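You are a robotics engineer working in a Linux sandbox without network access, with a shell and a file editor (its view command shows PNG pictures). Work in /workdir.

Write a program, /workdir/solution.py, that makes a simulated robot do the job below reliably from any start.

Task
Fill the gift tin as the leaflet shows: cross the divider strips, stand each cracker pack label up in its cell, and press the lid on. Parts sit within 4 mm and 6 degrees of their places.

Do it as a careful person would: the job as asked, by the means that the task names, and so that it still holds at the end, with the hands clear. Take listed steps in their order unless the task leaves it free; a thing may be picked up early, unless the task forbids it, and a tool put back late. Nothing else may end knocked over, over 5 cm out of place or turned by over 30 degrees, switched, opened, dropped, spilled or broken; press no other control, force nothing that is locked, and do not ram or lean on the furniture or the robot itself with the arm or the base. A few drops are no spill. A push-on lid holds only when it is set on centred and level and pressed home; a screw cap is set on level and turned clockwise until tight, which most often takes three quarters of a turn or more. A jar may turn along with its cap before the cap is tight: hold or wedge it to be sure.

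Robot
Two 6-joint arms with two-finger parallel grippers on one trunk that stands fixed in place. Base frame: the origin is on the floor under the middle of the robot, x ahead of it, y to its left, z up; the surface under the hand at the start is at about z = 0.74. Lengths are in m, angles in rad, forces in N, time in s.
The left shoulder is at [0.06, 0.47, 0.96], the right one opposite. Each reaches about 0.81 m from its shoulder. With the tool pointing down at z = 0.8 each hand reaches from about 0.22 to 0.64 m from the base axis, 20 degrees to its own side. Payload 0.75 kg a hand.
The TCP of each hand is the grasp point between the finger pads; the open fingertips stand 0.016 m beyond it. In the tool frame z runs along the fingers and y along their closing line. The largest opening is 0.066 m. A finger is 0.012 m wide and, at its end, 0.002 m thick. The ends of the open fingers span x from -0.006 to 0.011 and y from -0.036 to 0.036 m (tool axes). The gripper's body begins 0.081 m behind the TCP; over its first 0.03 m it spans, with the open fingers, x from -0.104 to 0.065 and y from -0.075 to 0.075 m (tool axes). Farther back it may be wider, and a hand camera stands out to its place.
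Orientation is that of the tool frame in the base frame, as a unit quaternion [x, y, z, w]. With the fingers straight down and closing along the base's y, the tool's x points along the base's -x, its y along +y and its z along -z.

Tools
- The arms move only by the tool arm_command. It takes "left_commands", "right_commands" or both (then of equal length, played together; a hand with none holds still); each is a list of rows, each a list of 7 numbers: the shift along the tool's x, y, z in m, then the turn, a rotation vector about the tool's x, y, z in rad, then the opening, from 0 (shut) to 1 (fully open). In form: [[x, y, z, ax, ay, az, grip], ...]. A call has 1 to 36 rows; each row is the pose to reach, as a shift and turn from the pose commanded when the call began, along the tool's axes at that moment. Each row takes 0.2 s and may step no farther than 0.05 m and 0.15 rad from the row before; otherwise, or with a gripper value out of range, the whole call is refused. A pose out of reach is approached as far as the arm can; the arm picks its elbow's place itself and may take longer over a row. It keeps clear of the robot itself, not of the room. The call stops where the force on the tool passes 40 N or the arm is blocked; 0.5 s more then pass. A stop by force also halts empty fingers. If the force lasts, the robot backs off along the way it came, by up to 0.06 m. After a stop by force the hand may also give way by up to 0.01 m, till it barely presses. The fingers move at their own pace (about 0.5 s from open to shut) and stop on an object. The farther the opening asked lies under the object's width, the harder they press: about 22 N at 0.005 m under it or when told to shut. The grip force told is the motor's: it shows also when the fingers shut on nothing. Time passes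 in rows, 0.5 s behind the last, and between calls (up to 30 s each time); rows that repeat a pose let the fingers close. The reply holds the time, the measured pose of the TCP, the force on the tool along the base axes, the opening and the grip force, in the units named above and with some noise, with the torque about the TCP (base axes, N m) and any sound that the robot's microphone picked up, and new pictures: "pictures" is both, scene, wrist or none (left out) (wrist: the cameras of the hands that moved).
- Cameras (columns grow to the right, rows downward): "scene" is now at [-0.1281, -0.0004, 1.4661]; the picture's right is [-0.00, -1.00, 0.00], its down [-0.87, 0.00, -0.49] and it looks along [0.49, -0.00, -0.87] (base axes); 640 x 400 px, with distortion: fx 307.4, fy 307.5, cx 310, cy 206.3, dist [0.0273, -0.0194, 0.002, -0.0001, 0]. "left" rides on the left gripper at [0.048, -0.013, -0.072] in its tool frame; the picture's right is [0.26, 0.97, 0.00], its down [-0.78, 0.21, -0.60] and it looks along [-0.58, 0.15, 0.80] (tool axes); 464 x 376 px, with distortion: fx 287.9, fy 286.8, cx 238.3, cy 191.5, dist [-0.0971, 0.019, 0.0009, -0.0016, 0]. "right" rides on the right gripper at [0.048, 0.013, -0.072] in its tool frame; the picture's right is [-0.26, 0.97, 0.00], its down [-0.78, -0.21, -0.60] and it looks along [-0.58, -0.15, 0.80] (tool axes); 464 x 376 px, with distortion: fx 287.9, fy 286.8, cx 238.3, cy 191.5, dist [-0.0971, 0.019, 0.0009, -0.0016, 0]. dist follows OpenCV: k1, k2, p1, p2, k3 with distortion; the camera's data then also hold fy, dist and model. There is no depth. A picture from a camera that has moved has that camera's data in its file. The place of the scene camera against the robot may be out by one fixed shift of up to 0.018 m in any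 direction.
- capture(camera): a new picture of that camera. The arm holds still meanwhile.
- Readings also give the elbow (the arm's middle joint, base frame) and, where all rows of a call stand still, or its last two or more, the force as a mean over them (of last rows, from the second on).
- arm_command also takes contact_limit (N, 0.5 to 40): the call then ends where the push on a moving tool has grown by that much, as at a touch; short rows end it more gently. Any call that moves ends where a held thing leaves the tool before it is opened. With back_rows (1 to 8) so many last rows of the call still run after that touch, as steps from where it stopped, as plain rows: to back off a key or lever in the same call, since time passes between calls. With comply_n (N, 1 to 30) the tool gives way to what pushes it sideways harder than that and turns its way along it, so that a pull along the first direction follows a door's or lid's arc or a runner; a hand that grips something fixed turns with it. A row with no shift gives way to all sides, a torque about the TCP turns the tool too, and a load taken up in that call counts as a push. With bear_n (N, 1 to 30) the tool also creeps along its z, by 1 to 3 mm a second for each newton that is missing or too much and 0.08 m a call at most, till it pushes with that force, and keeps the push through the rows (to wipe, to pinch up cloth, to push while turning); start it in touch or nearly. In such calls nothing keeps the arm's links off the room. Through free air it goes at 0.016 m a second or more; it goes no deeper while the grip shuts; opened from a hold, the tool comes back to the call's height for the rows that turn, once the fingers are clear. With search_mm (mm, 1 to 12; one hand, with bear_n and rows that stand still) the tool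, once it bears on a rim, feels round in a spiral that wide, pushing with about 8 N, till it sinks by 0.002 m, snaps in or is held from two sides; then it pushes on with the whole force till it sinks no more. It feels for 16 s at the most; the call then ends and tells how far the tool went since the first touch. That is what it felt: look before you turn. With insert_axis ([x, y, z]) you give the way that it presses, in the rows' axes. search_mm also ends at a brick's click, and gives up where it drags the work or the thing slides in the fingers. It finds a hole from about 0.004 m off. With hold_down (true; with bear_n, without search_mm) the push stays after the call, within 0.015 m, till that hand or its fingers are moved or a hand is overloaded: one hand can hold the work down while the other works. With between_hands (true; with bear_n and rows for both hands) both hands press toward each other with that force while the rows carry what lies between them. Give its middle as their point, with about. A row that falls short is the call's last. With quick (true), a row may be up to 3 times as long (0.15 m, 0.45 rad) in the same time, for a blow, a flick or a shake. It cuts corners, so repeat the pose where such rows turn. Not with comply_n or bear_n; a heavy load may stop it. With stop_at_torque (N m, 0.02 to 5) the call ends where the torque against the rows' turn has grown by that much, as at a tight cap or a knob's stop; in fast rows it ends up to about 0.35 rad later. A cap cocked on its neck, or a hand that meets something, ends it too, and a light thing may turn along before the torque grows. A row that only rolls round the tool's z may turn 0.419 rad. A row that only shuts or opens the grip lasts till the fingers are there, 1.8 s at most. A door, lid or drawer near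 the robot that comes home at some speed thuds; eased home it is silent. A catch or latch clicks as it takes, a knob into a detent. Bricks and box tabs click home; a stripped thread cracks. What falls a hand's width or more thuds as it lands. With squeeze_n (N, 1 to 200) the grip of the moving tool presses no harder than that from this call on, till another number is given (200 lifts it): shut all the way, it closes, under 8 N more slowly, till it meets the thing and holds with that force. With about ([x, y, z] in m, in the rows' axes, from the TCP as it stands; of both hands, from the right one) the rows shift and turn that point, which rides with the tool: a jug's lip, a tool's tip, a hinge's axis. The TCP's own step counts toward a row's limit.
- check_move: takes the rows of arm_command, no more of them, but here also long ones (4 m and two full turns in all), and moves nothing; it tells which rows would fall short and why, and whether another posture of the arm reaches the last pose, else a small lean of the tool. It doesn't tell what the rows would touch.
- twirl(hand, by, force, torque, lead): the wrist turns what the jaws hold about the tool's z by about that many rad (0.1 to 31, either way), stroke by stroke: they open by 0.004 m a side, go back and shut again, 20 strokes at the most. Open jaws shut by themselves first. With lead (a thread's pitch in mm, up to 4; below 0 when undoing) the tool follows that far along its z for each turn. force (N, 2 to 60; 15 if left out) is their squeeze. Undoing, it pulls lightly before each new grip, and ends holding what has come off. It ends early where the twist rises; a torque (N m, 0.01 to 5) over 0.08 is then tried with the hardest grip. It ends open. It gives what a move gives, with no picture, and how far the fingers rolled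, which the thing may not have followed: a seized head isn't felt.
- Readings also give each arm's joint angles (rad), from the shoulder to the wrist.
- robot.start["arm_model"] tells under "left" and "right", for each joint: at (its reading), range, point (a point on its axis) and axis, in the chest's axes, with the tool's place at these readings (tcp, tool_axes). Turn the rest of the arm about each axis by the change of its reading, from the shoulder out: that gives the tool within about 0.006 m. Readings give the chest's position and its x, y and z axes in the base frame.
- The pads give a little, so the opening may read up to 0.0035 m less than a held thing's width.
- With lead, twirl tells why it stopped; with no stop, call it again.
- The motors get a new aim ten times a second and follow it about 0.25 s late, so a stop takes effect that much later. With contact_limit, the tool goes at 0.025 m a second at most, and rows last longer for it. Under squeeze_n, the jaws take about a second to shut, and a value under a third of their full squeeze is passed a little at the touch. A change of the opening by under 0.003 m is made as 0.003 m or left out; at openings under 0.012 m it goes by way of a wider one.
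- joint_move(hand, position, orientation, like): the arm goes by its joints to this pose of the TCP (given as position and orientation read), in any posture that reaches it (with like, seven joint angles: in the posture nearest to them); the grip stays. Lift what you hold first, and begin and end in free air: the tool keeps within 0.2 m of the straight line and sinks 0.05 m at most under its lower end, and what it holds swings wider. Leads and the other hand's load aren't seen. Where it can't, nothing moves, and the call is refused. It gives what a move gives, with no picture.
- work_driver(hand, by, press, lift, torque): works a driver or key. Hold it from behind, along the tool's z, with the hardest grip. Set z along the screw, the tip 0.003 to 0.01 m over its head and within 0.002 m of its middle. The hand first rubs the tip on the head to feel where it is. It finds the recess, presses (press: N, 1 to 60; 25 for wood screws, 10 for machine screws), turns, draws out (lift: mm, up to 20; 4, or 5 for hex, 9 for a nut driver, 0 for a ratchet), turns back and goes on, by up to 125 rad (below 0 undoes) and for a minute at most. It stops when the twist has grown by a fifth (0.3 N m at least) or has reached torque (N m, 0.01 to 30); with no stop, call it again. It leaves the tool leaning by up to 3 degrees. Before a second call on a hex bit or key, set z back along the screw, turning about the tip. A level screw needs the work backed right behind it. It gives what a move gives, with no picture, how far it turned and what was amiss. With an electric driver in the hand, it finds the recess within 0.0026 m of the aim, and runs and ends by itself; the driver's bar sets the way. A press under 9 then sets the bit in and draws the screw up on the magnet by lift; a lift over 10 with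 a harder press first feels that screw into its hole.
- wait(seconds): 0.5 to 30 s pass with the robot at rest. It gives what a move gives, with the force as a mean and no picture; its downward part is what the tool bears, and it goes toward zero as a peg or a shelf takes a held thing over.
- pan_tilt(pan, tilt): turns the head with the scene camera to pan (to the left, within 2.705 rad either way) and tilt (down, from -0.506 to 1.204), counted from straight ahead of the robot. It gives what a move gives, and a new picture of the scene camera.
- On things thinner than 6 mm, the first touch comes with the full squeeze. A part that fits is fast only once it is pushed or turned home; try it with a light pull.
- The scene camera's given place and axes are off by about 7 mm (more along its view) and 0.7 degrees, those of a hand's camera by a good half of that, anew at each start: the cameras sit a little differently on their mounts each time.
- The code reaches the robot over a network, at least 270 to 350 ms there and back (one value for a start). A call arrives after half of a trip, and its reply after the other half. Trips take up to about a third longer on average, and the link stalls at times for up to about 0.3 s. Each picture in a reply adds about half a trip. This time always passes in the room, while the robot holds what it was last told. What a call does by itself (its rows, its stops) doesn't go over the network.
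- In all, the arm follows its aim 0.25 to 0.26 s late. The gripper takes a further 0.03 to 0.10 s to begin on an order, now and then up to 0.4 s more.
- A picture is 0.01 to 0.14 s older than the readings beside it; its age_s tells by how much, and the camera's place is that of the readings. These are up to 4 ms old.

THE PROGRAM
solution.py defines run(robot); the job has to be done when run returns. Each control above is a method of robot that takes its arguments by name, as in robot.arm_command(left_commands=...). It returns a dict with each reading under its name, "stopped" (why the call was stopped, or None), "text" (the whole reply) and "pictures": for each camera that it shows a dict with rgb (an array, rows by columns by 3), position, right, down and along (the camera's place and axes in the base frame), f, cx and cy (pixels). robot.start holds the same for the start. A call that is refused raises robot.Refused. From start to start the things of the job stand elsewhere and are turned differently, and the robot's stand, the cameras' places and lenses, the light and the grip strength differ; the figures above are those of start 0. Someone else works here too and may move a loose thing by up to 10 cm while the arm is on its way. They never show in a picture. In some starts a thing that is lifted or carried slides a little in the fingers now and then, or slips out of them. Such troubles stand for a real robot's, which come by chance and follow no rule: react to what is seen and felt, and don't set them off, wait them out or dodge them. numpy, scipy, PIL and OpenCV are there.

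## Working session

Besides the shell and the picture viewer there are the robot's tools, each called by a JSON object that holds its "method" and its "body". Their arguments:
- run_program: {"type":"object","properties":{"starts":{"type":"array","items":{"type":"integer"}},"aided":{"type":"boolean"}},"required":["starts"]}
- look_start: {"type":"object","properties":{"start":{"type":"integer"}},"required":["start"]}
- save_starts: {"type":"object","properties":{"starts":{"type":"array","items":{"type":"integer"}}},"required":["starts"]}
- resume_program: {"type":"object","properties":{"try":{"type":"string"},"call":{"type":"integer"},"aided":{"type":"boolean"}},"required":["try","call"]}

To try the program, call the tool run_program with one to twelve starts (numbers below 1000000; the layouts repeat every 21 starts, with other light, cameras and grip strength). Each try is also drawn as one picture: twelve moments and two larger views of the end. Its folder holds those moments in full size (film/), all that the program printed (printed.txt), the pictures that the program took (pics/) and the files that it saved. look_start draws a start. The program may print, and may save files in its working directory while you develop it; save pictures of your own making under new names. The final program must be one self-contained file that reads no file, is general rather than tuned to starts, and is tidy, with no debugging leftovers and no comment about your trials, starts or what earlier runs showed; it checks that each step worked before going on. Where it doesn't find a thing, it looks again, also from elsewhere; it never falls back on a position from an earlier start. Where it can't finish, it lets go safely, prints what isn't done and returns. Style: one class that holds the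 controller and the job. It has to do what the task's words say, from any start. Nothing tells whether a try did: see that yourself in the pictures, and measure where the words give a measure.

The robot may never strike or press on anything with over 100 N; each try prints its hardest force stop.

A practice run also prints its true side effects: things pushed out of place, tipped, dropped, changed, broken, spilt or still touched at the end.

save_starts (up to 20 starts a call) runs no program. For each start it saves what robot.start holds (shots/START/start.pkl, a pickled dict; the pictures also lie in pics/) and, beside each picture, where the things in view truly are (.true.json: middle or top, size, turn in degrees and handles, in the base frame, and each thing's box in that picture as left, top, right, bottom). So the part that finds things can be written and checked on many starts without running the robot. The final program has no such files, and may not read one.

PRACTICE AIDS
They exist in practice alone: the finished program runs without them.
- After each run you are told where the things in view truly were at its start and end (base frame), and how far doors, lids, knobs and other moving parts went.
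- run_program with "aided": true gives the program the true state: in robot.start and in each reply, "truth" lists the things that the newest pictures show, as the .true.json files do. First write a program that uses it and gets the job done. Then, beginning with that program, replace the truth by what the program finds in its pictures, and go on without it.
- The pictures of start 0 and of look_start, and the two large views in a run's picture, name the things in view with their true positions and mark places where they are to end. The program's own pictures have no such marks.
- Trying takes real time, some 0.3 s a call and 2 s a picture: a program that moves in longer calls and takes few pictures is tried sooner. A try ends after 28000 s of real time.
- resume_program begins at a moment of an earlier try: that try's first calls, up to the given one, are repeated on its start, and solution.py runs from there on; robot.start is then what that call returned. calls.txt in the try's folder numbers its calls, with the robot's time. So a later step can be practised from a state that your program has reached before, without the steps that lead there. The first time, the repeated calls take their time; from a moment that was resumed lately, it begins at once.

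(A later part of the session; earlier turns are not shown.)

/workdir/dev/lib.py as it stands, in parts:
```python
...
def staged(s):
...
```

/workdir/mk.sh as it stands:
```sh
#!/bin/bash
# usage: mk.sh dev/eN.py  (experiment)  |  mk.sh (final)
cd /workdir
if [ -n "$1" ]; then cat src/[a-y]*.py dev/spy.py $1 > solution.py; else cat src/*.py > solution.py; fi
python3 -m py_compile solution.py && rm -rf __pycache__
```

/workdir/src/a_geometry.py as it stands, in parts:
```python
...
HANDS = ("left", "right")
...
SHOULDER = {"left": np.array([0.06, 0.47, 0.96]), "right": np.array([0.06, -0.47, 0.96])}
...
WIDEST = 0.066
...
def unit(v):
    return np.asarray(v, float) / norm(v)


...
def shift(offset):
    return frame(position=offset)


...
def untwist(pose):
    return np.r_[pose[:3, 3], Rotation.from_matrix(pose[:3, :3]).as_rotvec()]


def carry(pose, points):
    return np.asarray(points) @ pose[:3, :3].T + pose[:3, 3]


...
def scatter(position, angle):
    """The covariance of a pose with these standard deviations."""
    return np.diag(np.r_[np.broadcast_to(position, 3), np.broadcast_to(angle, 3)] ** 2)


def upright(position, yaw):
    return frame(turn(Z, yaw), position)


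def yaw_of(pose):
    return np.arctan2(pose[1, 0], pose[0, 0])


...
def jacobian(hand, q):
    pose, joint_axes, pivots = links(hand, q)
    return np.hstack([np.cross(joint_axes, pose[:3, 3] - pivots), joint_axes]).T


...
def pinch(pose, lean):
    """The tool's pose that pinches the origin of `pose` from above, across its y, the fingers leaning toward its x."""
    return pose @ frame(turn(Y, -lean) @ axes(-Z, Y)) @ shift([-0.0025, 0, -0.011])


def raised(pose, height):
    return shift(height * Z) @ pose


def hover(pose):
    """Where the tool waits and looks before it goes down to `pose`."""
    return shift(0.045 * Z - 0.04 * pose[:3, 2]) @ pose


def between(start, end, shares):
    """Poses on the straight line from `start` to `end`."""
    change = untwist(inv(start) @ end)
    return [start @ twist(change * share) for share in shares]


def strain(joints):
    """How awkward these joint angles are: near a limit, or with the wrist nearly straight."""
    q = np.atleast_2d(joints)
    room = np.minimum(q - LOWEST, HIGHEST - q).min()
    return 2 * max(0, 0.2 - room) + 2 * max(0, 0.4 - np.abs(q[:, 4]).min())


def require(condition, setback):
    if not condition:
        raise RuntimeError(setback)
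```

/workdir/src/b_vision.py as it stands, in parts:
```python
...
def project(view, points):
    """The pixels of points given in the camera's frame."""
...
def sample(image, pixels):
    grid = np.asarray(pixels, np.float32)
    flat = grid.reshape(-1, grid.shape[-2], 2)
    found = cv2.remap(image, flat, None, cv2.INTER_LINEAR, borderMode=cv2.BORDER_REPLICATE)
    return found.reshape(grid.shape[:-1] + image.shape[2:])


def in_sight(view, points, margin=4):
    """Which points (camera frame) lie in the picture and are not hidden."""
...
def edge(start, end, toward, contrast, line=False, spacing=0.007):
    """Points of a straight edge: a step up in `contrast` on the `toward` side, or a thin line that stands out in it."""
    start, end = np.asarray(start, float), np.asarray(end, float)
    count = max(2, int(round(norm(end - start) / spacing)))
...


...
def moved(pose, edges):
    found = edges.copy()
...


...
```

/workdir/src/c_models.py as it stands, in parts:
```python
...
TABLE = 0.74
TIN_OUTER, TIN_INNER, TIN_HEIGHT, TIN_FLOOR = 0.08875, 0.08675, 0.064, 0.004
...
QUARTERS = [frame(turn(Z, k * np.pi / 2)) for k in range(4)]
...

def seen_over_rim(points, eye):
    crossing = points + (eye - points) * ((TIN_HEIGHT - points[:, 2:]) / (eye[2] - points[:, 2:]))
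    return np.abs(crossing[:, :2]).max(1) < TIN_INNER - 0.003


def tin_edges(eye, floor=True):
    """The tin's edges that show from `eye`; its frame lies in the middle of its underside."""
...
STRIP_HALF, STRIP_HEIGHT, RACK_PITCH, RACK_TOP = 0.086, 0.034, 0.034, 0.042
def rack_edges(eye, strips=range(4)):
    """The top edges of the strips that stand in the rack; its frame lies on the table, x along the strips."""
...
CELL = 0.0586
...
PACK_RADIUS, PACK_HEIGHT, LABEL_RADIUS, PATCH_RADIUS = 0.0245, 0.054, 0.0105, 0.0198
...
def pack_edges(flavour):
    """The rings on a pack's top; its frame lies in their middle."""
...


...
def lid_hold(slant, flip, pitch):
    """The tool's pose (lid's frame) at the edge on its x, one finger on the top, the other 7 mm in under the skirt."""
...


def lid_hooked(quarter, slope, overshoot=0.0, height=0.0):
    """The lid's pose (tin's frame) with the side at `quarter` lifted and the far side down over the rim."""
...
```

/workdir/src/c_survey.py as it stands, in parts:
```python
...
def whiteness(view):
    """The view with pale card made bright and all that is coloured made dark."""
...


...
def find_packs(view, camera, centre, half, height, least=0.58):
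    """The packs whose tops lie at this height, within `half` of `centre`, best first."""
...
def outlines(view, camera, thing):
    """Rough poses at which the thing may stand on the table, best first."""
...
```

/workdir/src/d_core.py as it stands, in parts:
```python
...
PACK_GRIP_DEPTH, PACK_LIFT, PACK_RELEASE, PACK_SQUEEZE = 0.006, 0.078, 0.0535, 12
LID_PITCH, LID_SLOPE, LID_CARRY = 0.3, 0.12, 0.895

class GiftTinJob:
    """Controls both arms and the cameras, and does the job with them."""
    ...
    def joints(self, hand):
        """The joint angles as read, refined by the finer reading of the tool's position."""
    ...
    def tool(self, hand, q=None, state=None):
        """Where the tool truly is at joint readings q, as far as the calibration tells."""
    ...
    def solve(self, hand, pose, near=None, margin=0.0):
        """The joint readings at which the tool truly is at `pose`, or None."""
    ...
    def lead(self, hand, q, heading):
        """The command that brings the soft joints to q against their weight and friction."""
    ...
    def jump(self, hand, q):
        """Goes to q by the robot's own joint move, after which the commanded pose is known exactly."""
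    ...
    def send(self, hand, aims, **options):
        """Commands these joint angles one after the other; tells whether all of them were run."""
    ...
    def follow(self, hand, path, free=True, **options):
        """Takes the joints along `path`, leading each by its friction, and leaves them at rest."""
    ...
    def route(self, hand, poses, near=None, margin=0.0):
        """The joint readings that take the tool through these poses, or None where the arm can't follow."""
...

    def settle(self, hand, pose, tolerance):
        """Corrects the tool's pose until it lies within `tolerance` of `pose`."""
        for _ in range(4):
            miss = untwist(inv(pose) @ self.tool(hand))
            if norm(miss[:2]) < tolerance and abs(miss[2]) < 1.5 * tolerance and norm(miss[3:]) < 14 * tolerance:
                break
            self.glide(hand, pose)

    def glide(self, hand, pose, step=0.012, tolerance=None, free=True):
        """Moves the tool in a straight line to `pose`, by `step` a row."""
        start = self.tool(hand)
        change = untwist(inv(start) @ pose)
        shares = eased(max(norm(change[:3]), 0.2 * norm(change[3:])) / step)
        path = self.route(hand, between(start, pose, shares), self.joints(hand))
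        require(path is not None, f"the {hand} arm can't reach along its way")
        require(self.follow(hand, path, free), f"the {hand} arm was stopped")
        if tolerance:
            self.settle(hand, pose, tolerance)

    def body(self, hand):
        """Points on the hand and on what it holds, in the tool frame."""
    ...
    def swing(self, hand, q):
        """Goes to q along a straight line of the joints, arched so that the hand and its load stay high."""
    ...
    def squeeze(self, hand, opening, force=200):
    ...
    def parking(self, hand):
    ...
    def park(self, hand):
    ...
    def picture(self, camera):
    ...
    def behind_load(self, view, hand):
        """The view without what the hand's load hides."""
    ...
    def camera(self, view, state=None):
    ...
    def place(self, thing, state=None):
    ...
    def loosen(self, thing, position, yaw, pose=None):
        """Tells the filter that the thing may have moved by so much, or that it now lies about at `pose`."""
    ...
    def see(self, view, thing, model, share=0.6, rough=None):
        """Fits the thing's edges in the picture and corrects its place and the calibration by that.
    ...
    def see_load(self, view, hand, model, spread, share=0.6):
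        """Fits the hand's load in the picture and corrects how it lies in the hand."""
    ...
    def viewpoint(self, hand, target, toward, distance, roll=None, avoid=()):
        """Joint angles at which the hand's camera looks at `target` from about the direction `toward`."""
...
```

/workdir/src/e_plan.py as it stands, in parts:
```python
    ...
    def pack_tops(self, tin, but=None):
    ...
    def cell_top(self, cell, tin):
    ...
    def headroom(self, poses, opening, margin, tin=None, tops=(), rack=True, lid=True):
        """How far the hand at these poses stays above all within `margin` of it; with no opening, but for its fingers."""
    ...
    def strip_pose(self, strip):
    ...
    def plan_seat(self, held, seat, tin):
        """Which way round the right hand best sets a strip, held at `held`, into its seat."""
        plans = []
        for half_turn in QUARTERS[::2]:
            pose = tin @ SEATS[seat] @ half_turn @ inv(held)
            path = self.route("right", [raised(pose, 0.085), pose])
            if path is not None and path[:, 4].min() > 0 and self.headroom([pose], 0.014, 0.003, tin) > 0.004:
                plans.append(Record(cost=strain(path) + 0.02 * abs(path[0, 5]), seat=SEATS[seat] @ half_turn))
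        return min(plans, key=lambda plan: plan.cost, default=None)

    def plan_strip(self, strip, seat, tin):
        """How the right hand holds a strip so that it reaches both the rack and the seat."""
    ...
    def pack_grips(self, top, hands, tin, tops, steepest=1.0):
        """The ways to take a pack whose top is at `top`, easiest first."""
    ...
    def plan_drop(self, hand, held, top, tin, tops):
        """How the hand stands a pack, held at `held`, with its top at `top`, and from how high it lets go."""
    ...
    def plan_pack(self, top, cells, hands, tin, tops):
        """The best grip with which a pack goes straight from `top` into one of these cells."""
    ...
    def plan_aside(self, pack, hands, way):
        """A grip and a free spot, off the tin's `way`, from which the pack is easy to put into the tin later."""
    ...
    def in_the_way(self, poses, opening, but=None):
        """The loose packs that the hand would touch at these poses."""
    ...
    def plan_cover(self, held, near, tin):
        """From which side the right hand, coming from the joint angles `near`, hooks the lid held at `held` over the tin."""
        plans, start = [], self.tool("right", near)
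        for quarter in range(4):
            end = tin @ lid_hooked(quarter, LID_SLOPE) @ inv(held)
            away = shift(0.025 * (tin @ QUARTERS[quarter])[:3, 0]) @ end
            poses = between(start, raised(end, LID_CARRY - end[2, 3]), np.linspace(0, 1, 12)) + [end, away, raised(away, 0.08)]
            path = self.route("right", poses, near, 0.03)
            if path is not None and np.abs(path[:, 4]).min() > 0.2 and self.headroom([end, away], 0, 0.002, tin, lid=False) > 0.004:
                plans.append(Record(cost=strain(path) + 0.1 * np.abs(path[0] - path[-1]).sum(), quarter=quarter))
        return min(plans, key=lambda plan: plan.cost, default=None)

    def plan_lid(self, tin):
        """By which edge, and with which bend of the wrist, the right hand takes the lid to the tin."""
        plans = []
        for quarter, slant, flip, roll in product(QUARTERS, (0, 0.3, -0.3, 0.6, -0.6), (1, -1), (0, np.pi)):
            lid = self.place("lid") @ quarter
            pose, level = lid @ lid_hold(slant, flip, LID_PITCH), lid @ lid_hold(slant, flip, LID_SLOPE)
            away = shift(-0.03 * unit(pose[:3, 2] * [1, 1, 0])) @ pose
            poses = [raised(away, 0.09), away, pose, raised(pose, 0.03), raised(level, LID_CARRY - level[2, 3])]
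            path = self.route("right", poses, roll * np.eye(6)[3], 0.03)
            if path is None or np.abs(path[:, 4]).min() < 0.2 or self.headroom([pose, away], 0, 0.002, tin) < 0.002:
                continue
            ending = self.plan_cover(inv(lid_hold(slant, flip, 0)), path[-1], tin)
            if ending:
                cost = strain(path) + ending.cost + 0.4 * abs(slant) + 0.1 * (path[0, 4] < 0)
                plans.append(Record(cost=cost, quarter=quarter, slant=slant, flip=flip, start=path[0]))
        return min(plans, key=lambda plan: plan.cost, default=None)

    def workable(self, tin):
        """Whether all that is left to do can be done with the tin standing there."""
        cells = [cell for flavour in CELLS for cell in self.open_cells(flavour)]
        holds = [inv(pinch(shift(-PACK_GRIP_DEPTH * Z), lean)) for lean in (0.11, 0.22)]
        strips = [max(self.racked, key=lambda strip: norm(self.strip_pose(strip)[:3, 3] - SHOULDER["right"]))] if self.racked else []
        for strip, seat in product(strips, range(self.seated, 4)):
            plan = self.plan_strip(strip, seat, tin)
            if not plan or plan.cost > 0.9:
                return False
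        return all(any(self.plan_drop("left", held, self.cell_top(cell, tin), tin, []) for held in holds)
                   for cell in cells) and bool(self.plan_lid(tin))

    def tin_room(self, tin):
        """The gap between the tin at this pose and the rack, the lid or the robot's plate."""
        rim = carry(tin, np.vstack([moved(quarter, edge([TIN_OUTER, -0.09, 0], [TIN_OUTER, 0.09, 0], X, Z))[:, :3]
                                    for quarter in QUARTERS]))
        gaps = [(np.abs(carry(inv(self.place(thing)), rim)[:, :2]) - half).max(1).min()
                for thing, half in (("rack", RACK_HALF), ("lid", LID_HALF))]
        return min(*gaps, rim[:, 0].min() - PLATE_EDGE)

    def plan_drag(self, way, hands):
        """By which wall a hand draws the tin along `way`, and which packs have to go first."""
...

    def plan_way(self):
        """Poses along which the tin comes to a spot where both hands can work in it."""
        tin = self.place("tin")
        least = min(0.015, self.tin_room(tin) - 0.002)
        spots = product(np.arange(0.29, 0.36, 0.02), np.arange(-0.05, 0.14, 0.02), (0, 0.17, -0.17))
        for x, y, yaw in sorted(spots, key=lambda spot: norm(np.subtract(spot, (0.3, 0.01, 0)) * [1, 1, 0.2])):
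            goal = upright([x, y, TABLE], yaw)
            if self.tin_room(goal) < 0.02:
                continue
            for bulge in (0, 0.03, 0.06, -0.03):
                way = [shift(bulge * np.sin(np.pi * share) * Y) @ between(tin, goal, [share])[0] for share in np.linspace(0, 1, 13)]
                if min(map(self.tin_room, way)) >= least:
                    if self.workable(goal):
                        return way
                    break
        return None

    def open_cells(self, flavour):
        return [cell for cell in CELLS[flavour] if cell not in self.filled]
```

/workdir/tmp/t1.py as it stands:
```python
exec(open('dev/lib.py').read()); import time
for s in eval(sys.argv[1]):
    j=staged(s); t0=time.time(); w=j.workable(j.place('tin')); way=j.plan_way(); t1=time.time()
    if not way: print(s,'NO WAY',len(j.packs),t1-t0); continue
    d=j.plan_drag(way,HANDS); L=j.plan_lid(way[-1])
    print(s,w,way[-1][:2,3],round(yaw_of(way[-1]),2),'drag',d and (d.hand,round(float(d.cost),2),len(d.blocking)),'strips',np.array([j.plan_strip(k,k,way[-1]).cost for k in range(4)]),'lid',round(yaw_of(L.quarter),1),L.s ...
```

```bash
cd /workdir && python3 - <<'E'
s=open('src/e_plan.py').read()
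a=s.index('    def plan_lid'); b=s.index('    def workable')
s=s[:a]+'''    def plan_lid(self, tin):
        """By which edge, and with which bend of the wrist, the right hand takes the lid to the tin."""
        plans = []
        for quarter, slant, flip, pitch, roll in product(QUARTERS, (0, 0.3, -0.3, 0.6, -0.6), (1, -1), (0.3, 0.45), (0, np.pi)):
            hold = quarter @ lid_hold(slant, flip, pitch)
            pose = self.place("lid") @ hold
            away = shift(-0.03 * pose[:3, 2]) @ pose
            path = self.route("right", [raised(away, 0.08), away, pose, raised(pose, LID_CARRY - pose[2, 3])], roll * np.eye(6)[3], 0.03)
            if path is None or np.abs(path[:, 4]).min() < 0.2 or self.headroom([pose, away], 0, 0.002, tin) < 0.002:
                continue
            held = inv(lid_hold(slant, flip, 0))
            ending = self.plan_cover(held, path[-1], tin)
            if ending:
                cost = strain(path) + ending.cost + 0.4 * abs(slant) + 0.1 * (path[0, 4] < 0) + 2 * (pitch - 0.3)
                plans.append(Record(cost=cost, hold=hold, held=held, near=path[0]))
        return min(plans, key=lambda plan: plan.cost, default=None)

'''+s[b:]
open('src/e_plan.py','w').write(s)
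E
cat > tmp/t3.py <<'E'
exec(open('dev/lib.py').read()); import time
R=np.random.default_rng(0)
for s in range(21):
    j=staged(s); out=[]; tin=upright([.3,.01+.07*(s==16)+.03*(s==12),TABLE],0)
    for k in range(5):
        j.state[15:21]=R.normal(size=6)*[.025,.015,.015,.04,.04,.04]*(k>0); j.racked=[]
        L=j.plan_lid(tin); out.append('--' if L is None else f"{L.cost:.2f}(h{np.arctan2(L.hold[1,2],L.hold[0,2]):.1f} p{-L.hold[2,2]:.1f})")
    print(s,*out)
j=staged(16); tin=j.place('tin'); print(tin[:2,3],j.place('rack')[:2,3],yaw_of(j.place('rack')),j.tin_room(tin))
for x,y,a in product((.29,.31),(.05,.07,.09,.11),(0,.17)):
    g=upright([x,y,TABLE],a); print(x,y,a,round(j.tin_room(g),3),[(p and round(float(p.cost),2)) for p in [j.plan_strip(0,k,g) for k in range(4)]],j.plan_lid(g) is not None)
E
timeout 550 python3 tmp/t3.py
```

```text
0 0.25(h1.6 p0.3) 0.25(h1.6 p0.3) 0.25(h1.6 p0.3) 0.25(h1.6 p0.3) 0.25(h1.6 p0.3)
1 0.34(h1.6 p0.3) 0.34(h1.6 p0.3) 0.34(h1.6 p0.3) 0.34(h1.6 p0.3) 0.34(h1.6 p0.3)
2 0.58(h0.6 p0.3) 0.58(h0.6 p0.3) 0.58(h0.6 p0.3) 0.58(h0.6 p0.3) 0.58(h0.6 p0.3)
3 0.92(h1.3 p0.3) 0.94(h1.3 p0.3) 0.97(h1.3 p0.3) 0.91(h1.3 p0.3) 0.94(h1.3 p0.3)
4 0.43(h1.6 p0.3) 0.43(h1.6 p0.3) 0.43(h1.6 p0.3) 0.43(h1.6 p0.3) 0.43(h1.6 p0.3)
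5 0.64(h1.3 p0.3) 0.67(h1.6 p0.3) 0.64(h1.3 p0.3) 0.61(h1.6 p0.3) 0.64(h1.3 p0.3)
6 0.45(h1.3 p0.3) 0.45(h1.3 p0.3) 0.45(h1.3 p0.3) 0.45(h1.3 p0.3) 0.45(h1.3 p0.3)
7 0.55(h0.6 p0.3) 0.55(h0.6 p0.3) 0.55(h0.6 p0.3) 0.55(h0.6 p0.3) 0.55(h0.6 p0.3)
8 0.37(h1.6 p0.3) 0.37(h1.6 p0.3) 0.37(h1.6 p0.3) 0.37(h1.6 p0.3) 0.37(h1.6 p0.3)
9 0.37(h-0.0 p0.3) 0.37(h-0.0 p0.3) 0.37(h-0.0 p0.3) 0.37(h-0.0 p0.3) 0.37(h-0.0 p0.3)
10 -- -- -- -- --
11 0.36(h-0.0 p0.3) 0.36(h-0.0 p0.3) 0.36(h-0.0 p0.3) 0.36(h-0.0 p0.3) 0.36(h-0.0 p0.3)
12 0.40(h-0.0 p0.3) 0.40(h-0.0 p0.3) 0.40(h-0.0 p0.3) 0.40(h-0.0 p0.3) 0.40(h-0.0 p0.3)
13 0.48(h1.3 p0.3) 0.48(h1.3 p0.3) 0.48(h1.3 p0.3) 0.48(h1.3 p0.3) 0.48(h1.3 p0.3)
14 0.54(h0.6 p0.3) 0.54(h0.6 p0.3) 0.54(h0.6 p0.3) 0.54(h0.6 p0.3) 0.54(h0.6 p0.3)
15 0.35(h1.6 p0.3) 0.35(h1.6 p0.3) 0.35(h1.6 p0.3) 0.35(h1.6 p0.3) 0.35(h1.6 p0.3)
16 0.36(h-0.3 p0.3) 0.36(h-0.3 p0.3) 0.36(h-0.3 p0.3) 0.36(h-0.3 p0.3) 0.36(h-0.3 p0.3)
17 0.50(h1.6 p0.3) 0.45(h1.6 p0.3) 0.51(h1.6 p0.3) 0.46(h1.6 p0.3) 0.51(h1.6 p0.3)
18 0.31(h1.6 p0.3) 0.31(h1.6 p0.3) 0.31(h1.6 p0.3) 0.31(h1.6 p0.3) 0.31(h1.6 p0.3)
19 0.28(h1.6 p0.3) 0.28(h1.6 p0.3) 0.28(h1.6 p0.3) 0.28(h1.6 p0.3) 0.28(h1.6 p0.3)
20 0.36(h-0.0 p0.3) 0.36(h-0.0 p0.3) 0.36(h-0.0 p0.3) 0.36(h-0.0 p0.3) 0.36(h-0.0 p0.3)
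[0.52 0.14] [ 0.42 -0.06] 0.20943951023931962 0.03020184691336078
0.29 0.05 0 -0.034 [0.12, 0.12, 0.36, 0.14] True
0.29 0.05 0.17 -0.021 [0.14, 0.33, 0.45, 0.15] True
0.29 0.07 0 -0.014 [0.12, 0.23, 0.86, 0.14] True
0.29 0.07 0.17 -0.001 [0.27, 0.46, 1.19, 0.27] True
0.29 0.09 0 0.005 [0.21, 0.37, None, 0.16] True
0.29 0.09 0.17 0.016 [0.44, 1.1, None, 0.36] True
0.29 0.11 0 0.025 [0.31, 0.46, None, 0.39] True
0.29 0.11 0.17 0.016 [0.3, 0.54, None, 0.35] False
0.31 0.05 0 -0.038 [0.49, 0.57, 1.12, 0.46] True
0.31 0.05 0.17 -0.025 [0.73, 0.86, 1.02, 0.73] True
0.31 0.07 0 -0.018 [0.4, 0.4, 0.93, 0.42] True
0.31 0.07 0.17 -0.006 [0.74, 1.02, 1.28, 0.73] True
0.31 0.09 0 0.001 [0.71, 1.1, None, 0.59] True
0.31 0.09 0.17 0.014 [0.86, 1.22, None, 0.88] True
0.31 0.11 0 0.021 [0.49, 0.53, None, 0.63] True
0.31 0.11 0.17 0.034 [0.33, 0.63, None, 0.43] True
```

```bash
cd /workdir && python3 - <<'E'
s=open('src/e_plan.py').read()
s=s.replace('''        for quarter in range(4):
            end = tin @ lid_hooked(quarter, LID_SLOPE) @ inv(held)''','''        for quarter, slope in product(range(4), (0.12, 0.18)):
            end = tin @ lid_hooked(quarter, slope) @ inv(held)''')
s=s.replace('''plans.append(Record(cost=strain(path) + 0.1 * np.abs(path[0] - path[-1]).sum(), quarter=quarter))''','''cost = strain(path) + 0.1 * np.abs(path[0] - path[-1]).sum() + 4 * (slope - 0.12)
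                plans.append(Record(cost=cost, quarter=quarter, slope=slope))''')
s=s.replace("[raised(pose, 0.085), pose]","[raised(pose, STRIP_LIFT), pose]")
a=s.index('    def workable'); b=s.index('    def tin_room')
s=s[:a]+'''    def awkwardness(self, tin, limit):
        """How hard the work that is left would be with the tin standing there; infinite beyond `limit`."""
        worst = 0
        for strip, seat in product(self.racked[:1], reversed(range(self.seated, 4))):
            plan = self.plan_strip(strip, seat, tin)
            worst = max(worst, plan.cost if plan else np.inf)
            if worst > limit:
                return np.inf
        holds = [inv(pinch(shift(-PACK_GRIP_DEPTH * Z), lean)) for lean in (0.11, 0.22)]
        for cell in (cell for flavour in CELLS for cell in self.open_cells(flavour)):
            if not any(self.plan_drop("left", held, self.cell_top(cell, tin), tin, []) for held in holds):
                return np.inf
        return worst if self.plan_lid(tin) else np.inf

'''+s[b:]
a=s.index('    def plan_way'); b=s.index('    def open_cells')
s=s[:a]+'''    def plan_way(self):
        """Poses along which the tin comes to a spot where both hands can work in it."""
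        def remoteness(spot):
            return norm(np.subtract(spot, (0.3, 0.01, 0)) * [3, 3, 0.5])

        tin, best = self.place("tin"), Record(cost=1.8, way=None)
        least = min(0.012, self.tin_room(tin) - 0.002)
        spots = product(np.arange(0.28, 0.36, 0.015), np.arange(-0.05, 0.14, 0.015), np.arange(-2, 4) * 0.14)
        for spot in sorted(spots, key=remoteness):
            goal = upright([*spot[:2], TABLE], spot[2])
            cost = remoteness(spot) + 15 * max(0, 0.025 - self.tin_room(goal))
            if cost > best.cost - 0.15 or self.tin_room(goal) < 0.013:
                continue
            shares = np.linspace(0, 1, 13)
            ways = ([shift(bulge * np.sin(np.pi * share) * Y) @ pose for pose, share in zip(between(tin, goal, shares), shares)]
                    for bulge in (0, 0.03, 0.06, -0.03))
            way = next((way for way in ways if min(map(self.tin_room, way)) >= least), None)
            cost += self.awkwardness(goal, best.cost - cost) if way else np.inf
            if cost < best.cost:
                best = Record(cost=cost, way=way)
        return best.way

'''+s[b:]
s=s.replace('''        rim = carry(tin, np.vstack([moved(quarter, edge([TIN_OUTER, -0.09, 0], [TIN_OUTER, 0.09, 0], X, Z))[:, :3]
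                                    for quarter in QUARTERS]))
''','''        rim = carry(tin, TIN_OUTLINE)
''')
open('src/e_plan.py','w').write(s)
s=open('src/c_models.py').read()
s=s.replace('''def seen_over_rim''','''TIN_OUTLINE = np.array([quarter[:3, :3] @ [TIN_OUTER, y * TIN_OUTER, 0] for quarter in QUARTERS for y in np.linspace(-1, 1, 25)])


def seen_over_rim''')
open('src/c_models.py','w').write(s)
s=open('src/d_core.py').read()
s=s.replace("LID_PITCH, LID_SLOPE, LID_CARRY = 0.3, 0.12, 0.895","STRIP_LIFT, LID_CARRY = 0.072, 0.895")
open('src/d_core.py','w').write(s)
s=open('tmp/t1.py').read()
s=s.replace("j.workable(j.place('tin'))","j.awkwardness(j.place('tin'),.6)").replace("round(yaw_of(L.quarter),1),L.slant,L.flip,","").replace("L.start[3:]","L.near[3:]").replace("L=j.plan_lid(way[-1])","L=j.plan_lid(way[-1]); R=round(j.tin_room(way[-1]),3)").replace("'drag'","R,'drag'")
open('tmp/t1.py','w').write(s)
E
timeout 550 python3 tmp/t1.py "[3,5,6,10,11,12,13,16,20]"
```

```text
3 inf [0.3  0.01] 0.0 0.034 drag ('right', 2.0, 2) strips [0.02 0.02 0.03 0.03] lid 0.93 [ 0.88  2.   -0.8 ] 0.4 0.6
5 inf [0.3  0.01] -0.0 0.034 drag ('left', 0.0, 0) strips [0.02 0.02 0.03 0.03] lid 0.64 [ 0.88  1.84 -0.91] 0.5 1.4
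6 inf [0.29 0.01] -0.0 0.034 drag ('left', 1.15, 1) strips [0.02 0.02 0.03 0.03] lid 0.45 [ 1.31  1.37 -1.09] 0.5 0.8
10 inf [0.3  0.01] -0.14 0.023 drag ('right', 2.0, 2) strips [0.02 0.02 0.03 0.03] lid 1.08 [ 0.89  2.02 -0.77] 2.3 0.7
11 inf [0.3  0.01] -0.0 0.034 drag ('right', 3.15, 3) strips [0.12 0.06 0.03 0.6 ] lid 0.36 [-0.32 -1.11 -1.52] 0.7 0.8
12 inf [0.28 0.01] 0.0 0.019 drag ('left', 2.0, 2) strips [0.03 0.03 0.04 0.04] lid 0.38 [ 0.79 -1.01  1.31] 0.6 0.9
13 inf [0.3  0.01] 0.0 0.034 drag ('left', 1.0, 1) strips [0.02 0.02 0.03 0.03] lid 0.48 [ 1.13  1.47 -1.08] 0.5 1.0
16 NO WAY 9 6.640798568725586
20 inf [0.3  0.01] -0.0 0.034 drag ('right', 3.0, 3) strips [0.02 0.02 0.04 0.03] lid 0.36 [-0.17 -1.05  1.61] 0.6 0.9
```

```bash
cd /workdir && cat > tmp/t4.py <<'E'
exec(open('dev/lib.py').read())
j=staged(16); tin=j.place('tin')
holds = [inv(pinch(shift(-PACK_GRIP_DEPTH * Z), lean)) for lean in (0.11, 0.22)]
for x,y,a in product((.28,.295,.31),(.07,.085,.1,.115),(0,.14,.28,.42,.56)):
    g=upright([x,y,TABLE],a)
    if j.tin_room(g)<.008: continue
    shares = np.linspace(0, 1, 13)
    ways = [min(j.tin_room(shift(bulge * np.sin(np.pi * share) * Y) @ pose) for pose, share in zip(between(tin, g, shares), shares)) for bulge in (0, 0.03)]
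    print(x,y,a,round(j.tin_room(g),3),np.array(ways)*1000,[(p and round(float(p.cost),2)) for p in [j.plan_strip(0,k,g) for k in range(4)]],j.plan_lid(g) is not None)
E
timeout 550 python3 tmp/t4.py
```

```text
0.28 0.1 0 0.017 [15.71 16.79] [0.22, 0.34, None, 0.22] True
0.28 0.115 0 0.019 [19.25 19.25] [0.32, 0.43, None, 0.4] True
0.295 0.085 0.14 0.01 [9.57 9.57] [0.41, 1.06, None, 0.33] True
0.295 0.085 0.28 0.013 [13.18 13.18] [0.32, 1.15, None, 0.27] True
0.295 0.1 0 0.014 [13.67 13.67] [0.42, 0.63, None, 0.38] True
0.295 0.1 0.14 0.023 [19.37 22.73] [0.23, 0.49, None, 0.27] False
0.295 0.1 0.28 0.013 [13.18 13.18] [0.23, 0.57, 0.82, 0.25] False
0.295 0.115 0 0.028 [21.48 28.35] [0.33, 0.49, None, 0.48] True
0.295 0.115 0.14 0.023 [22.73 22.73] [0.33, 0.58, None, 0.43] False
0.295 0.115 0.28 0.013 [13.18 13.18] [0.33, 0.7, None, 0.39] False
0.31 0.085 0.28 0.011 [11.05 11.05] [0.87, None, None, 0.85] False
0.31 0.085 0.42 0.008 [7.1  8.17] [0.19, None, 0.77, 0.2] False
0.31 0.1 0 0.011 [10.56 10.56] [0.93, 1.21, None, 0.71] True
0.31 0.1 0.14 0.021 [18.35 21.12] [0.35, 0.61, None, 0.37] False
0.31 0.1 0.28 0.025 [23.34 24.68] [0.28, 0.65, 0.86, 0.3] False
0.31 0.1 0.42 0.02 [17.12 19.75] [0.3, 0.8, 0.69, 0.29] False
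0.31 0.1 0.56 0.015 [ 9.65 14.52] [0.32, 1.03, 0.57, 0.28] False
0.31 0.115 0 0.025 [19.93 25.23] [0.36, 0.54, None, 0.57] True
0.31 0.115 0.14 0.036 [25.15 29.73] [0.36, 0.65, None, 0.5] False
0.31 0.115 0.28 0.028 [27.8  28.18] [0.38, 0.79, None, 0.44] False
0.31 0.115 0.42 0.021 [20.77 20.77] [0.42, 0.98, 0.87, 0.4] False
0.31 0.115 0.56 0.016 [15.66 15.66] [0.47, None, 0.7, 0.37] False
```

```bash
cd /workdir && python3 - <<'E'
s=open('src/e_plan.py').read()
a=s.index('    def awkwardness'); b=s.index('    def tin_room')
s=s[:a]+'''    def awkwardness(self, tin, stages, limit):
        """How hard these stages of the job would be with the tin standing there; infinite beyond `limit`."""
        worst = 0
        for strip, seat in product(self.racked[:1] if "strips" in stages else (), reversed(range(self.seated, 4))):
            plan = self.plan_strip(strip, seat, tin)
            worst = max(worst, plan.cost if plan else np.inf)
            if worst > limit:
                return np.inf
        holds = [inv(pinch(shift(-PACK_GRIP_DEPTH * Z), lean)) for lean in (0.11, 0.22)]
        for cell in (cell for flavour in CELLS for cell in self.open_cells(flavour) if "packs" in stages):
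            if not any(self.plan_drop("left", held, self.cell_top(cell, tin), tin, []) for held in holds):
                return np.inf
        return worst if "lid" not in stages or self.plan_lid(tin) else np.inf

'''+s[b:]
s=s.replace('''    def plan_way(self):
        """Poses along which the tin comes to a spot where both hands can work in it."""''','''    def plan_way(self, stages):
        """Poses along which the tin comes to a spot that suits these stages of the job."""''')
s=s.replace("self.awkwardness(goal, best.cost - cost)","self.awkwardness(goal, stages, best.cost - cost)")
s=s.replace('''        plans = []
        for hand, quarter, offset, lean, heading in product(hands, QUARTERS, (0, 0.05, -0.05), np.arange(-3, 4) * 0.18, (1, -1)):
            hold = quarter @ pinch(upright([TIN_OUTER - 0.001, offset, TIN_HEIGHT - 0.011], heading * np.pi / 2), lean)''','''        plans = []
        offsets, depth = ((CELL / 2, -CELL / 2), 0.002) if self.filled else ((0, 0.05, -0.05), 0.011)
        for hand, quarter, offset, lean, heading in product(hands, QUARTERS, offsets, np.arange(-3, 4) * 0.18, (1, -1)):
            hold = quarter @ pinch(upright([TIN_OUTER - 0.001, offset, TIN_HEIGHT - depth], heading * np.pi / 2), lean)''')
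open('src/e_plan.py','w').write(s)
E
cat > src/f_job.py <<'E'

    # Looking.

    def tin_model(self):
        return lambda eye: tin_edges(eye, floor=not self.seated)

    def rack_model(self):
        return lambda eye: rack_edges(eye, self.racked)

    def other_hand(self, hand):
        other = HANDS[hand == "left"]
        return carry(self.tool(other), self.body(other))

    def go_look(self, hand, target, toward, distance, roll=None):
        self.swing(hand, self.viewpoint(hand, target, toward, distance, roll, self.other_hand(hand)))
        return self.picture(hand)

    def views_of(self, hand, target, distance):
        """Pictures of `target` by this hand's camera: from where it is, then from other sides."""
        yield self.picture(hand)
        back = unit((SHOULDER[hand] - target) * [1, 1, 0])
        for side in (0.7, -0.7):
            yield self.go_look(hand, target, Z + 0.5 * back + side * np.cross(Z, back), distance)

    def study_tin(self, hand, count):
        """Looks at the tin with the wrist turned either way, which calibrates the arm where it will work."""
        middle = carry(self.place("tin"), 0.03 * Z)
        back, seen = unit((SHOULDER[hand] - middle) * [1, 1, 0]), 0
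        for slant, roll in ((0.2, 1.2), (0.8, -1.2), (0.5, 0), (0, -0.6)):
            seen += bool(self.see(self.go_look(hand, middle, Z + slant * back, 0.23, roll), "tin", self.tin_model()))
            if seen == count:
                return
        require(False, "the tin isn't where it was")

    def spot(self, thing, model):
        """Finds the thing in the picture from the head, where it was or anywhere on the table."""
        view = self.scene
        return any(self.see(view, thing, model, 0.5, rough) for rough in outlines(view, self.camera(view), thing))

    def spot_packs(self):
        """Finds the packs that stand on the table in the picture from the head; tells whether all are there."""
        found = find_packs(self.scene, self.camera(self.scene), BENCH_MIDDLE, BENCH_HALF, TABLE + PACK_HEIGHT)
        found = [pack for pack in found if np.abs(carry(inv(self.place("tin")), pack.top)[:2]).max() > TIN_OUTER]
        held = [load.flavour for load in self.load.values() if load and load.kind == "pack"]
        wanted = {flavour: len(self.open_cells(flavour)) - held.count(flavour) for flavour in CELLS}
        self.packs = [pack for flavour, count in wanted.items() for pack in [p for p in found if p.flavour == flavour][:count]]
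        return len(self.packs) == sum(wanted.values())

    def look_over(self):
        """Finds all things from the head, with both arms out of its way."""
        for hand in HANDS:
            self.park(hand)
        self.scene = self.picture("scene")
        require(self.spot("tin", self.tin_model()), "the tin can't be seen")
        require(not self.racked or self.spot("rack", self.rack_model()), "the rack can't be seen")
        require(self.spot("lid", lid_edges), "the lid can't be seen")
        self.block = self.place("lid")
        self.spot_packs()

    def sight_pack(self, view, flavour, top):
        """Where the top of the pack that stands near `top` is, or None."""
        found = [pack for pack in find_packs(view, self.camera(view), top, 0.025, top[2]) if pack.flavour == flavour]
        if found and self.see(view, "pack", pack_edges(flavour), rough=upright(found[0].top, 0)):
            return np.r_[self.place("pack")[:2, 3], top[2]]
        return None

    # The steps of the job.

    def grasp(self, hand, least, most, force=200):
        require(least < self.squeeze(hand, 0, force) < most, f"the {hand} hand missed its grip")

    def take_pack(self, pack, grip):
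        hand = grip.hand
        self.park(HANDS[hand == "left"])
        self.opening[hand] = WIDEST
        self.swing(hand, self.solve(hand, hover(upright(pack.top, grip.heading) @ grip.hold)))
        sightings = (self.sight_pack(view, pack.flavour, pack.top) for view in self.views_of(hand, pack.top, 0.17))
        top = next((top for top in sightings if top is not None), None)
        require(top is not None, f"a {pack.flavour} pack isn't where it was")
        pack.top, pose = top, upright(top, grip.heading) @ grip.hold
        self.swing(hand, self.solve(hand, hover(pose)))
        self.glide(hand, raised(pose, 0.022), tolerance=0.002)
        self.glide(hand, pose, 0.006, 0.0013)
        self.grasp(hand, 0.044, 0.052, PACK_SQUEEZE)
        held = inv(self.tool(hand)) @ upright(top, grip.heading)
        held[1, 3] = 0
        self.load[hand] = Record(kind="pack", pose=held, flavour=pack.flavour)
        self.packs = [other for other in self.packs if other is not pack]
        self.glide(hand, raised(pose, PACK_LIFT))

    def check_pack(self, hand):
        """Looks how the pack lies in the hand; gives the picture."""
        view = self.picture(hand)
        model = pack_edges(self.load[hand].flavour)
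        require(self.see_load(view, hand, model, scatter([0.004, 0.0007, 0.004], [0.01, 0.08, 0.001])),
                "the pack in the hand can't be seen")
        return view

    def let_go(self, hand, opening):
        """Opens the fingers a little and draws them up clear before they open all the way."""
        self.squeeze(hand, opening)
        self.load[hand] = None
        start = self.tool(hand)
        self.glide(hand, raised(start, 0.035), 0.007)
        self.opening[hand] = WIDEST
        self.glide(hand, hover(start))

    def set_aside(self, pack, way):
        """Stands the pack where it is off the tin's way and easy to take later, first clearing what hinders that."""
        hands = [hand for hand in HANDS if not self.load[hand]]
        plan = self.plan_aside(pack, hands, way)
        if plan is None:
            grip = next(self.pack_grips(pack.top, hands, way[0], []), None)
            require(grip, f"a {pack.flavour} pack is out of reach")
            hindering = self.in_the_way([upright(pack.top, grip.heading) @ grip.hold], WIDEST, but=pack)
            plans = ((other, self.plan_aside(other, hands, way)) for other in hindering)
            pack, plan = next(((other, plan) for other, plan in plans if plan), (pack, None))
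            require(plan, f"a {pack.flavour} pack can't be taken")
        self.take_pack(pack, plan.grip)
        self.stand_pack(plan.grip.hand, plan.spot)

    def stand_pack(self, hand, spot):
        load, tin = self.load[hand], self.place("tin")
        drop = self.plan_drop(hand, load.pose, spot, tin, self.pack_tops(tin))
        require(drop, "the pack can't be stood on the table")
        pose = upright(spot, drop.heading) @ inv(load.pose)
        self.swing(hand, self.solve(hand, raised(pose, PACK_LIFT)))
        self.glide(hand, raised(pose, 0.015))
        self.glide(hand, pose, 0.004, free=False)
        self.let_go(hand, 0.058)
        self.packs.append(Record(flavour=load.flavour, top=spot))

    def bring_tin(self, stages):
        """Sees to it that the tin stands where the first of these stages, and if it can the later ones, can be done."""
        if self.awkwardness(self.place("tin"), stages[:1], 1.3) < np.inf:
            return
        way = self.plan_way(stages) or self.plan_way(stages[:1])
        require(way, "there is no spot for the tin within reach")
        for _ in range(12):
            drag = self.plan_drag(way, [hand for hand in HANDS if not self.load[hand]])
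            require(drag, "the tin is out of reach")
            if not drag.blocking:
                return self.drag_tin(drag, way)
            self.set_aside(min(drag.blocking, key=lambda pack: pack.top[0]), way)
        require(False, "the tin's way can't be cleared")

    def drag_tin(self, drag, way):
        hand = drag.hand
        self.park(HANDS[hand == "left"])
        self.study_tin(hand, 1)
        pose = self.place("tin") @ drag.hold
        require(norm((pose - way[0] @ drag.hold)[:3, 3]) < 0.01, "the tin isn't where it was")
        self.opening[hand] = 0.016 if self.filled else 0.024
        self.swing(hand, self.solve(hand, hover(pose)))
        self.glide(hand, raised(pose, 0.025), tolerance=0.002)
        self.glide(hand, pose, 0.006, 0.0015)
        self.grasp(hand, 0.0005, 0.006)
        fine = [step for start, end in zip(way, way[1:]) for step in between(start, end, (0.5, 1))]
        path = self.route(hand, [raised(tin @ drag.hold, 0.002) for tin in fine], self.joints(hand))
        require(path is not None and self.follow(hand, path, free=False), "the tin couldn't be drawn near")
        self.glide(hand, way[-1] @ drag.hold, 0.003, free=False)
        tin = self.tool(hand) @ inv(drag.hold)
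        self.loosen("tin", 0.005, 0.05, upright([*tin[:2, 3], TABLE], yaw_of(tin)))
        self.let_go(hand, 0.016)
        for hand in sorted(HANDS, key=lambda other: other != drag.hand):
            if not self.load[hand]:
                self.study_tin(hand, 2)
                self.park(hand)

    def read_slots(self, view):
        """Tells the strips with their slots up by the gaps in their top edges."""
        white, gaps = whiteness(view), {}
        for strip in self.racked:
            to_camera, depths = inv(self.camera(view)) @ self.strip_pose(strip), []
            for middle in (-CELL / 2, CELL / 2):
                line = carry(to_camera, np.outer(middle + np.arange(-0.012, 0.0121, 0.0005), X) - 0.0007 * Z)
                if in_sight(view, line).all():
                    shade = sample(white.rgb, project(view, line))[:, 0]
                    depths.append(1 - shade[14:-14].min() / np.median(shade))
            gaps[strip] = np.mean(depths) if depths else np.nan
        order = sorted(gaps, key=gaps.get, reverse=True)
        self.gaps = gaps
        if np.isnan(list(gaps.values())).any() or gaps[order[1]] < 2 * gaps[order[2]]:
            return False
        self.slots_up = {strip: strip in order[:2] for strip in order}
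        return True

    def take_strip(self):
        hand, tin = "right", self.place("tin")
        if not self.slots_up:
            middle = carry(self.place("rack"), RACK_TOP * Z)
            self.swing(hand, self.viewpoint(hand, middle, Z, 0.2, None, self.other_hand(hand)))
            require(any(self.see(view, "rack", self.rack_model()) and self.read_slots(view)
                        for view in self.views_of(hand, middle, 0.2)), "the strips can't be told apart")
        plans = [(strip, self.plan_strip(strip, self.seated, tin)) for strip in self.racked if self.slots_up[strip] == (self.seated < 2)]
        strip, plan = next(((strip, plan) for strip, plan in plans if plan), (None, None))
        require(plan, "the next strip is out of reach")
        self.opening[hand] = WIDEST
        self.swing(hand, self.solve(hand, hover(self.strip_pose(strip) @ plan.hold)))
        views = self.views_of(hand, self.strip_pose(strip)[:3, 3], 0.2)
        require(any(self.see(view, "rack", self.rack_model()) for view in views), "the rack isn't where it was")
        pose = self.strip_pose(strip) @ plan.hold
        self.swing(hand, self.solve(hand, hover(pose)))
        self.opening[hand] = 0.024
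        self.glide(hand, raised(pose, 0.025), tolerance=0.0015)
        self.glide(hand, pose, 0.005, 0.001)
        self.grasp(hand, 0.0005, 0.005)
        held = inv(self.tool(hand)) @ self.strip_pose(strip)
        held[1, 3] = 0
        self.load[hand] = Record(kind="strip", pose=held)
        self.racked.remove(strip)
        self.loosen("rack", 0.002, 0.01)
        self.glide(hand, raised(pose, 0.02), 0.005)
        self.glide(hand, raised(pose, 0.08))

    def watch_tin(self):
        """A slanting picture of the tin from the left hand, which keeps clear of the right one."""
        return self.go_look("left", carry(self.place("tin"), 0.06 * Z), [-0.4, 0.7, 1], 0.27)

    def set_strip(self):
        hand = "right"
        if not self.load[hand]:
            self.take_strip()
        load = self.load[hand]
        plan = self.plan_seat(load.pose, self.seated, self.place("tin"))
        require(plan, "the strip's seat is out of reach")

        def seated(height):
            return raised(self.place("tin") @ plan.seat @ inv(load.pose), height)

        self.swing(hand, self.solve(hand, seated(STRIP_LIFT)))
        require(self.see(self.behind_load(self.picture(hand), hand), "tin", self.tin_model(), 0.5), "the tin isn't where it was")
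        view = self.watch_tin()
        require(self.see(self.behind_load(view, hand), "tin", self.tin_model(), 0.5), "the tin isn't where it was")
        require(self.see_load(whiteness(view), hand, strip_edges, scatter([0.005, 0.0003, 0.005], [0.005, 0.06, 0.003]), 0.5),
                "the strip in the hand can't be seen")
        self.glide(hand, seated(0.067), 0.005, 0.0008)
        self.glide(hand, seated(0.04), 0.004, 0.0008, free=False)
        for height in (0.02, -0.001):
            self.glide(hand, seated(height), 0.003, free=False)
        self.let_go(hand, 0.014)
        self.loosen("tin", 0.002, 0.01)
        self.seated += 1
        self.park(hand)
        view = self.watch_tin()
        require(self.see(view, "tin", self.tin_model(), 0.5), "the tin isn't where it was")

    def set_pack(self, flavour):
        hand = next((hand for hand in HANDS if self.load[hand]), None)
        if hand is None:
            tin = self.place("tin")
            packs = [pack for pack in self.packs if pack.flavour == flavour]
            require(packs, f"no {flavour} pack can be seen")
            plans = [(pack, self.plan_pack(pack.top, self.open_cells(flavour), HANDS, tin, self.pack_tops(tin, but=pack))) for pack in packs]
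            if not any(plan for _, plan in plans):
                return self.set_aside(min(packs, key=lambda pack: pack.top[0]), [tin])
            pack, plan = max(((pack, plan) for pack, plan in plans if plan), key=lambda entry: entry[1].cost)
            self.take_pack(pack, plan.grip)
            hand = plan.grip.hand
        self.lower_pack(hand)

    def lower_pack(self, hand):
        load = self.load[hand]

        def plan():
            tin = self.place("tin")
            drops = [(cell, self.plan_drop(hand, load.pose, self.cell_top(cell, tin), tin, self.pack_tops(tin)))
                     for cell in self.open_cells(load.flavour)]
            require(any(drop for _, drop in drops), "the pack's cell is out of reach")
            return min(((cell, drop) for cell, drop in drops if drop), key=lambda entry: entry[1].cost)

        def standing(height):
            return raised(upright(self.cell_top(cell, self.place("tin")), drop.heading) @ inv(load.pose), height)

        cell, drop = plan()
        self.swing(hand, self.solve(hand, standing(PACK_LIFT)))
        view = self.check_pack(hand)
        require(self.see(self.behind_load(view, hand), "tin", self.tin_model(), 0.5), "the tin isn't where it was")
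        self.glide(hand, standing(0.064), 0.008, 0.0012)
        self.glide(hand, standing(0.039), 0.007, 0.001)
        self.glide(hand, standing(drop.height), 0.005, free=False)
        require(self.tool(hand)[2, 3] < standing(drop.height + 0.005)[2, 3], "the pack didn't go into its cell")
        self.let_go(hand, PACK_RELEASE)
        self.filled[cell] = load.flavour
        self.loosen("tin", 0.001, 0.005)
        self.picture(hand)

    def take_lid(self):
        hand = "right"
        self.opening[hand] = WIDEST
        middle = self.place("lid")[:3, 3]
        self.swing(hand, self.viewpoint(hand, middle, [-0.2, 0, 1], 0.25, 0))
        require(any(self.see(view, "lid", lid_edges) for view in self.views_of(hand, middle, 0.25)), "the lid isn't where it was")
        plan = self.plan_lid(self.place("tin"))
        require(plan, "the lid is out of reach")

        def holding(back=0.0):
            return self.place("lid") @ plan.hold @ shift(-back * Z)

        self.swing(hand, self.solve(hand, raised(holding(0.03), 0.08), plan.near))
        require(self.see(self.picture(hand), "lid", lid_edges, 0.4), "the lid isn't where it was")
        self.block = self.place("lid")
        self.opening[hand] = 0.045
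        self.glide(hand, holding(0.025), 0.008)
        self.glide(hand, holding(), 0.004, 0.001)
        self.grasp(hand, 0.013, 0.028)
        self.load[hand] = Record(kind="lid", pose=plan.held)
        self.glide(hand, raised(holding(), 0.03), 0.005)
        self.glide(hand, raised(holding(), LID_CARRY - holding()[2, 3]), 0.008)

    def lay_lid(self):
        hand = "right"
        load = self.load[hand]
        require(self.see_load(self.picture("scene"), hand, lid_edges, scatter(0.006, [0.05, 0.05, 0.1])), "the lid in the hand can't be seen")
        plan = self.plan_cover(load.pose, self.joints(hand), self.place("tin"))
        require(plan, "the lid can't be brought over the tin")

        def hooked(overshoot, height):
            return self.place("tin") @ lid_hooked(plan.quarter, plan.slope, overshoot, height) @ inv(load.pose)

        view = self.watch_tin()
        require(self.see(view, "tin", self.tin_model(), 0.5), "the tin isn't where it was")
        self.glide(hand, hooked(0.004, LID_CARRY - hooked(0, 0)[2, 3]), 0.012)
        for spread in (scatter(0.005, [0.03, 0.03, 0.06]), scatter(0.002, 0.02)):
            require(self.see_load(self.picture("left"), hand, lid_edges, spread), "the lid in the hand can't be seen")
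            self.glide(hand, hooked(0.004, 0.022), 0.005, 0.0007)
        self.glide(hand, hooked(0.004, 0.004), 0.002, free=False)
        self.glide(hand, hooked(0, 0.002), 0.002, free=False)
        self.picture("left")
        self.squeeze(hand, 0.026)
        self.load[hand] = None
        away = shift(0.025 * (self.place("tin") @ QUARTERS[plan.quarter])[:3, 0]) @ self.tool(hand)
        self.glide(hand, raised(away, 0.002), 0.003, free=False)
        self.covered = True
        self.picture("left")
        self.glide(hand, raised(away, 0.08))
        self.park(hand)

    def get_ready(self):
        for hand in HANDS:
            self.view(hand, self.reading)
        for hand in HANDS:
            self.jump(hand, self.parking(hand))
        self.reading = self.robot.pan_tilt(pan=0, tilt=1.0)
        self.look_over()
        for hand in HANDS:
            self.study_tin(hand, 2)
            self.park(hand)
        self.spot_packs()
E
python3 - <<'E'
s=open('/workdir/src/d_core.py').read()
s=s.replace('''        if tolerance:
            self.settle(hand, pose, tolerance)''','''        if tolerance:
            self.settle(hand, pose, tolerance, free)''').replace("def settle(self, hand, pose, tolerance):","def settle(self, hand, pose, tolerance, free):").replace("            self.glide(hand, pose)\n","            self.glide(hand, pose, free=free)\n")
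open('/workdir/src/d_core.py','w').write(s)
E
cat > dev/spy.py <<'E'


import pickle, traceback, sys, time
np.set_printoptions(linewidth=200,suppress=True,precision=1)
class Spy:
    def __init__(s,r):
        s.r=r; s.start=r.start; s.Refused=r.Refused; s.log=[dict(tag='start',o=r.start)]; s.job=None; s.truth={}; s.np=0; s.note(r.start); s.notes=[]
    def note(s,o):
        s.np+=len(o.get('pictures') or {})
        if o.get('truth'): s.truth=o['truth']
    def where(s):
        f=sys._getframe(2); names=[]
        while f:
            if isinstance(f.f_locals.get('self'),GiftTinJob) and f.f_code.co_name not in('send','follow','picture','views_of','<genexpr>','go_look','run','work','settle','wrapped'): names.append(f.f_code.co_name)
            f=f.f_back
        return '/'.join(names[::-1][-3:])
    def __getattr__(s,n):
        def f(**k):
            o=getattr(s.r,n)(**k); j=s.job; s.note(o); tag=s.where()
            e=dict(tag=tag,call=n,o={**s.log[-1]['o'],'pictures':None,**o},k={a:(v if not a.endswith('commands') else v[-1]) for a,v in k.items()},aim=dict(j.aim),state=j.state.copy())
            if o.get('pictures'): e['job']=pickle.dumps({a:v for a,v in j.__dict__.items() if a not in('robot','reading','scene')})
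            s.log.append(e)
            extra=[l[:160] for l in o['text'].split('\n') if 'sound' in l or 'heard' in l or 'reach' in l]
            if o.get('stopped') or extra: print('!!',len(s.log)-1,tag,(o['stopped'] or '')[:110],extra[:2])
            return o
        return f
def watch(name):
    plain=getattr(GiftTinJob,name)
    def wrapped(self,view,what,*a,**k):
        before=self.load[what].pose.copy() if name=='see_load' else None
        fit=plain(self,view,what,*a,**k); spy=self.robot
        spy.notes.append((len(spy.log)-1,spy.log[-1]['tag'],name,view.camera,what,fit,None if before is None else untwist(inv(before)@self.load[what].pose)))
        return fit
    setattr(GiftTinJob,name,wrapped)
watch('see'); watch('see_load')
def run(robot):
    spy=Spy(robot); job=GiftTinJob(spy); spy.job=job
    try: experiment(job,spy)
    except Exception: print('\n'.join(l[:150] for l in traceback.format_exc().split('\n') if '^^' not in l and 'File' not in l)[-500:])
    finally:
        pickle.dump(spy.log,open('log.pkl','wb')); pickle.dump(spy.notes,open('notes.pkl','wb')); print('calls',len(spy.log),'pics',spy.np)
def truth(spy,name): return [t for t in spy.truth if name in t['name']]
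E
cat > dev/e9.py <<'E'
STIFF=np.array([40,120,120,10,35,10.])
def experiment(job,spy):
    say=lambda *a: print(*a,[(t['centre'],t['yaw'],t['tilt']) for t in spy.truth if 'tin' in t['name']])
    job.get_ready(); job.racked=[]; job.bring_tin(['strips','packs','lid'][1:])
    job.racked=[0,1,2,3]; job.take_lid(); job.lay_lid(); say('laid')
    h='right'; job.opening[h]=0
    P=pinch(job.place('tin')@upright([0,0,TIN_HEIGHT+.008],1.),0); job.swing(h,job.solve(h,raised(P,.06))); job.glide(h,raised(P,.012),.005,.001); job.glide(h,raised(P,.002),.002,free=False)
    q=job.joints(h); J=jacobian(h,q)[:3]
    for n in (4,8,12,16,20,25,30):
        a=job.lead(h,q,np.zeros(6))+J.T@(-n*Z)/STIFF
        ok=job.send(h,list(np.linspace(job.aim[h],a,5)[1:])+[a]*3); job.picture('left'); say(n,(job.tool(h)-P)[:3,3]*1000,job.reading['right_force'])
        if not ok: break
    job.glide(h,raised(P,.06)); job.park(h); job.picture('left'); say('end')
E
./mk.sh dev/e9.py
```

```text
(no output)
```

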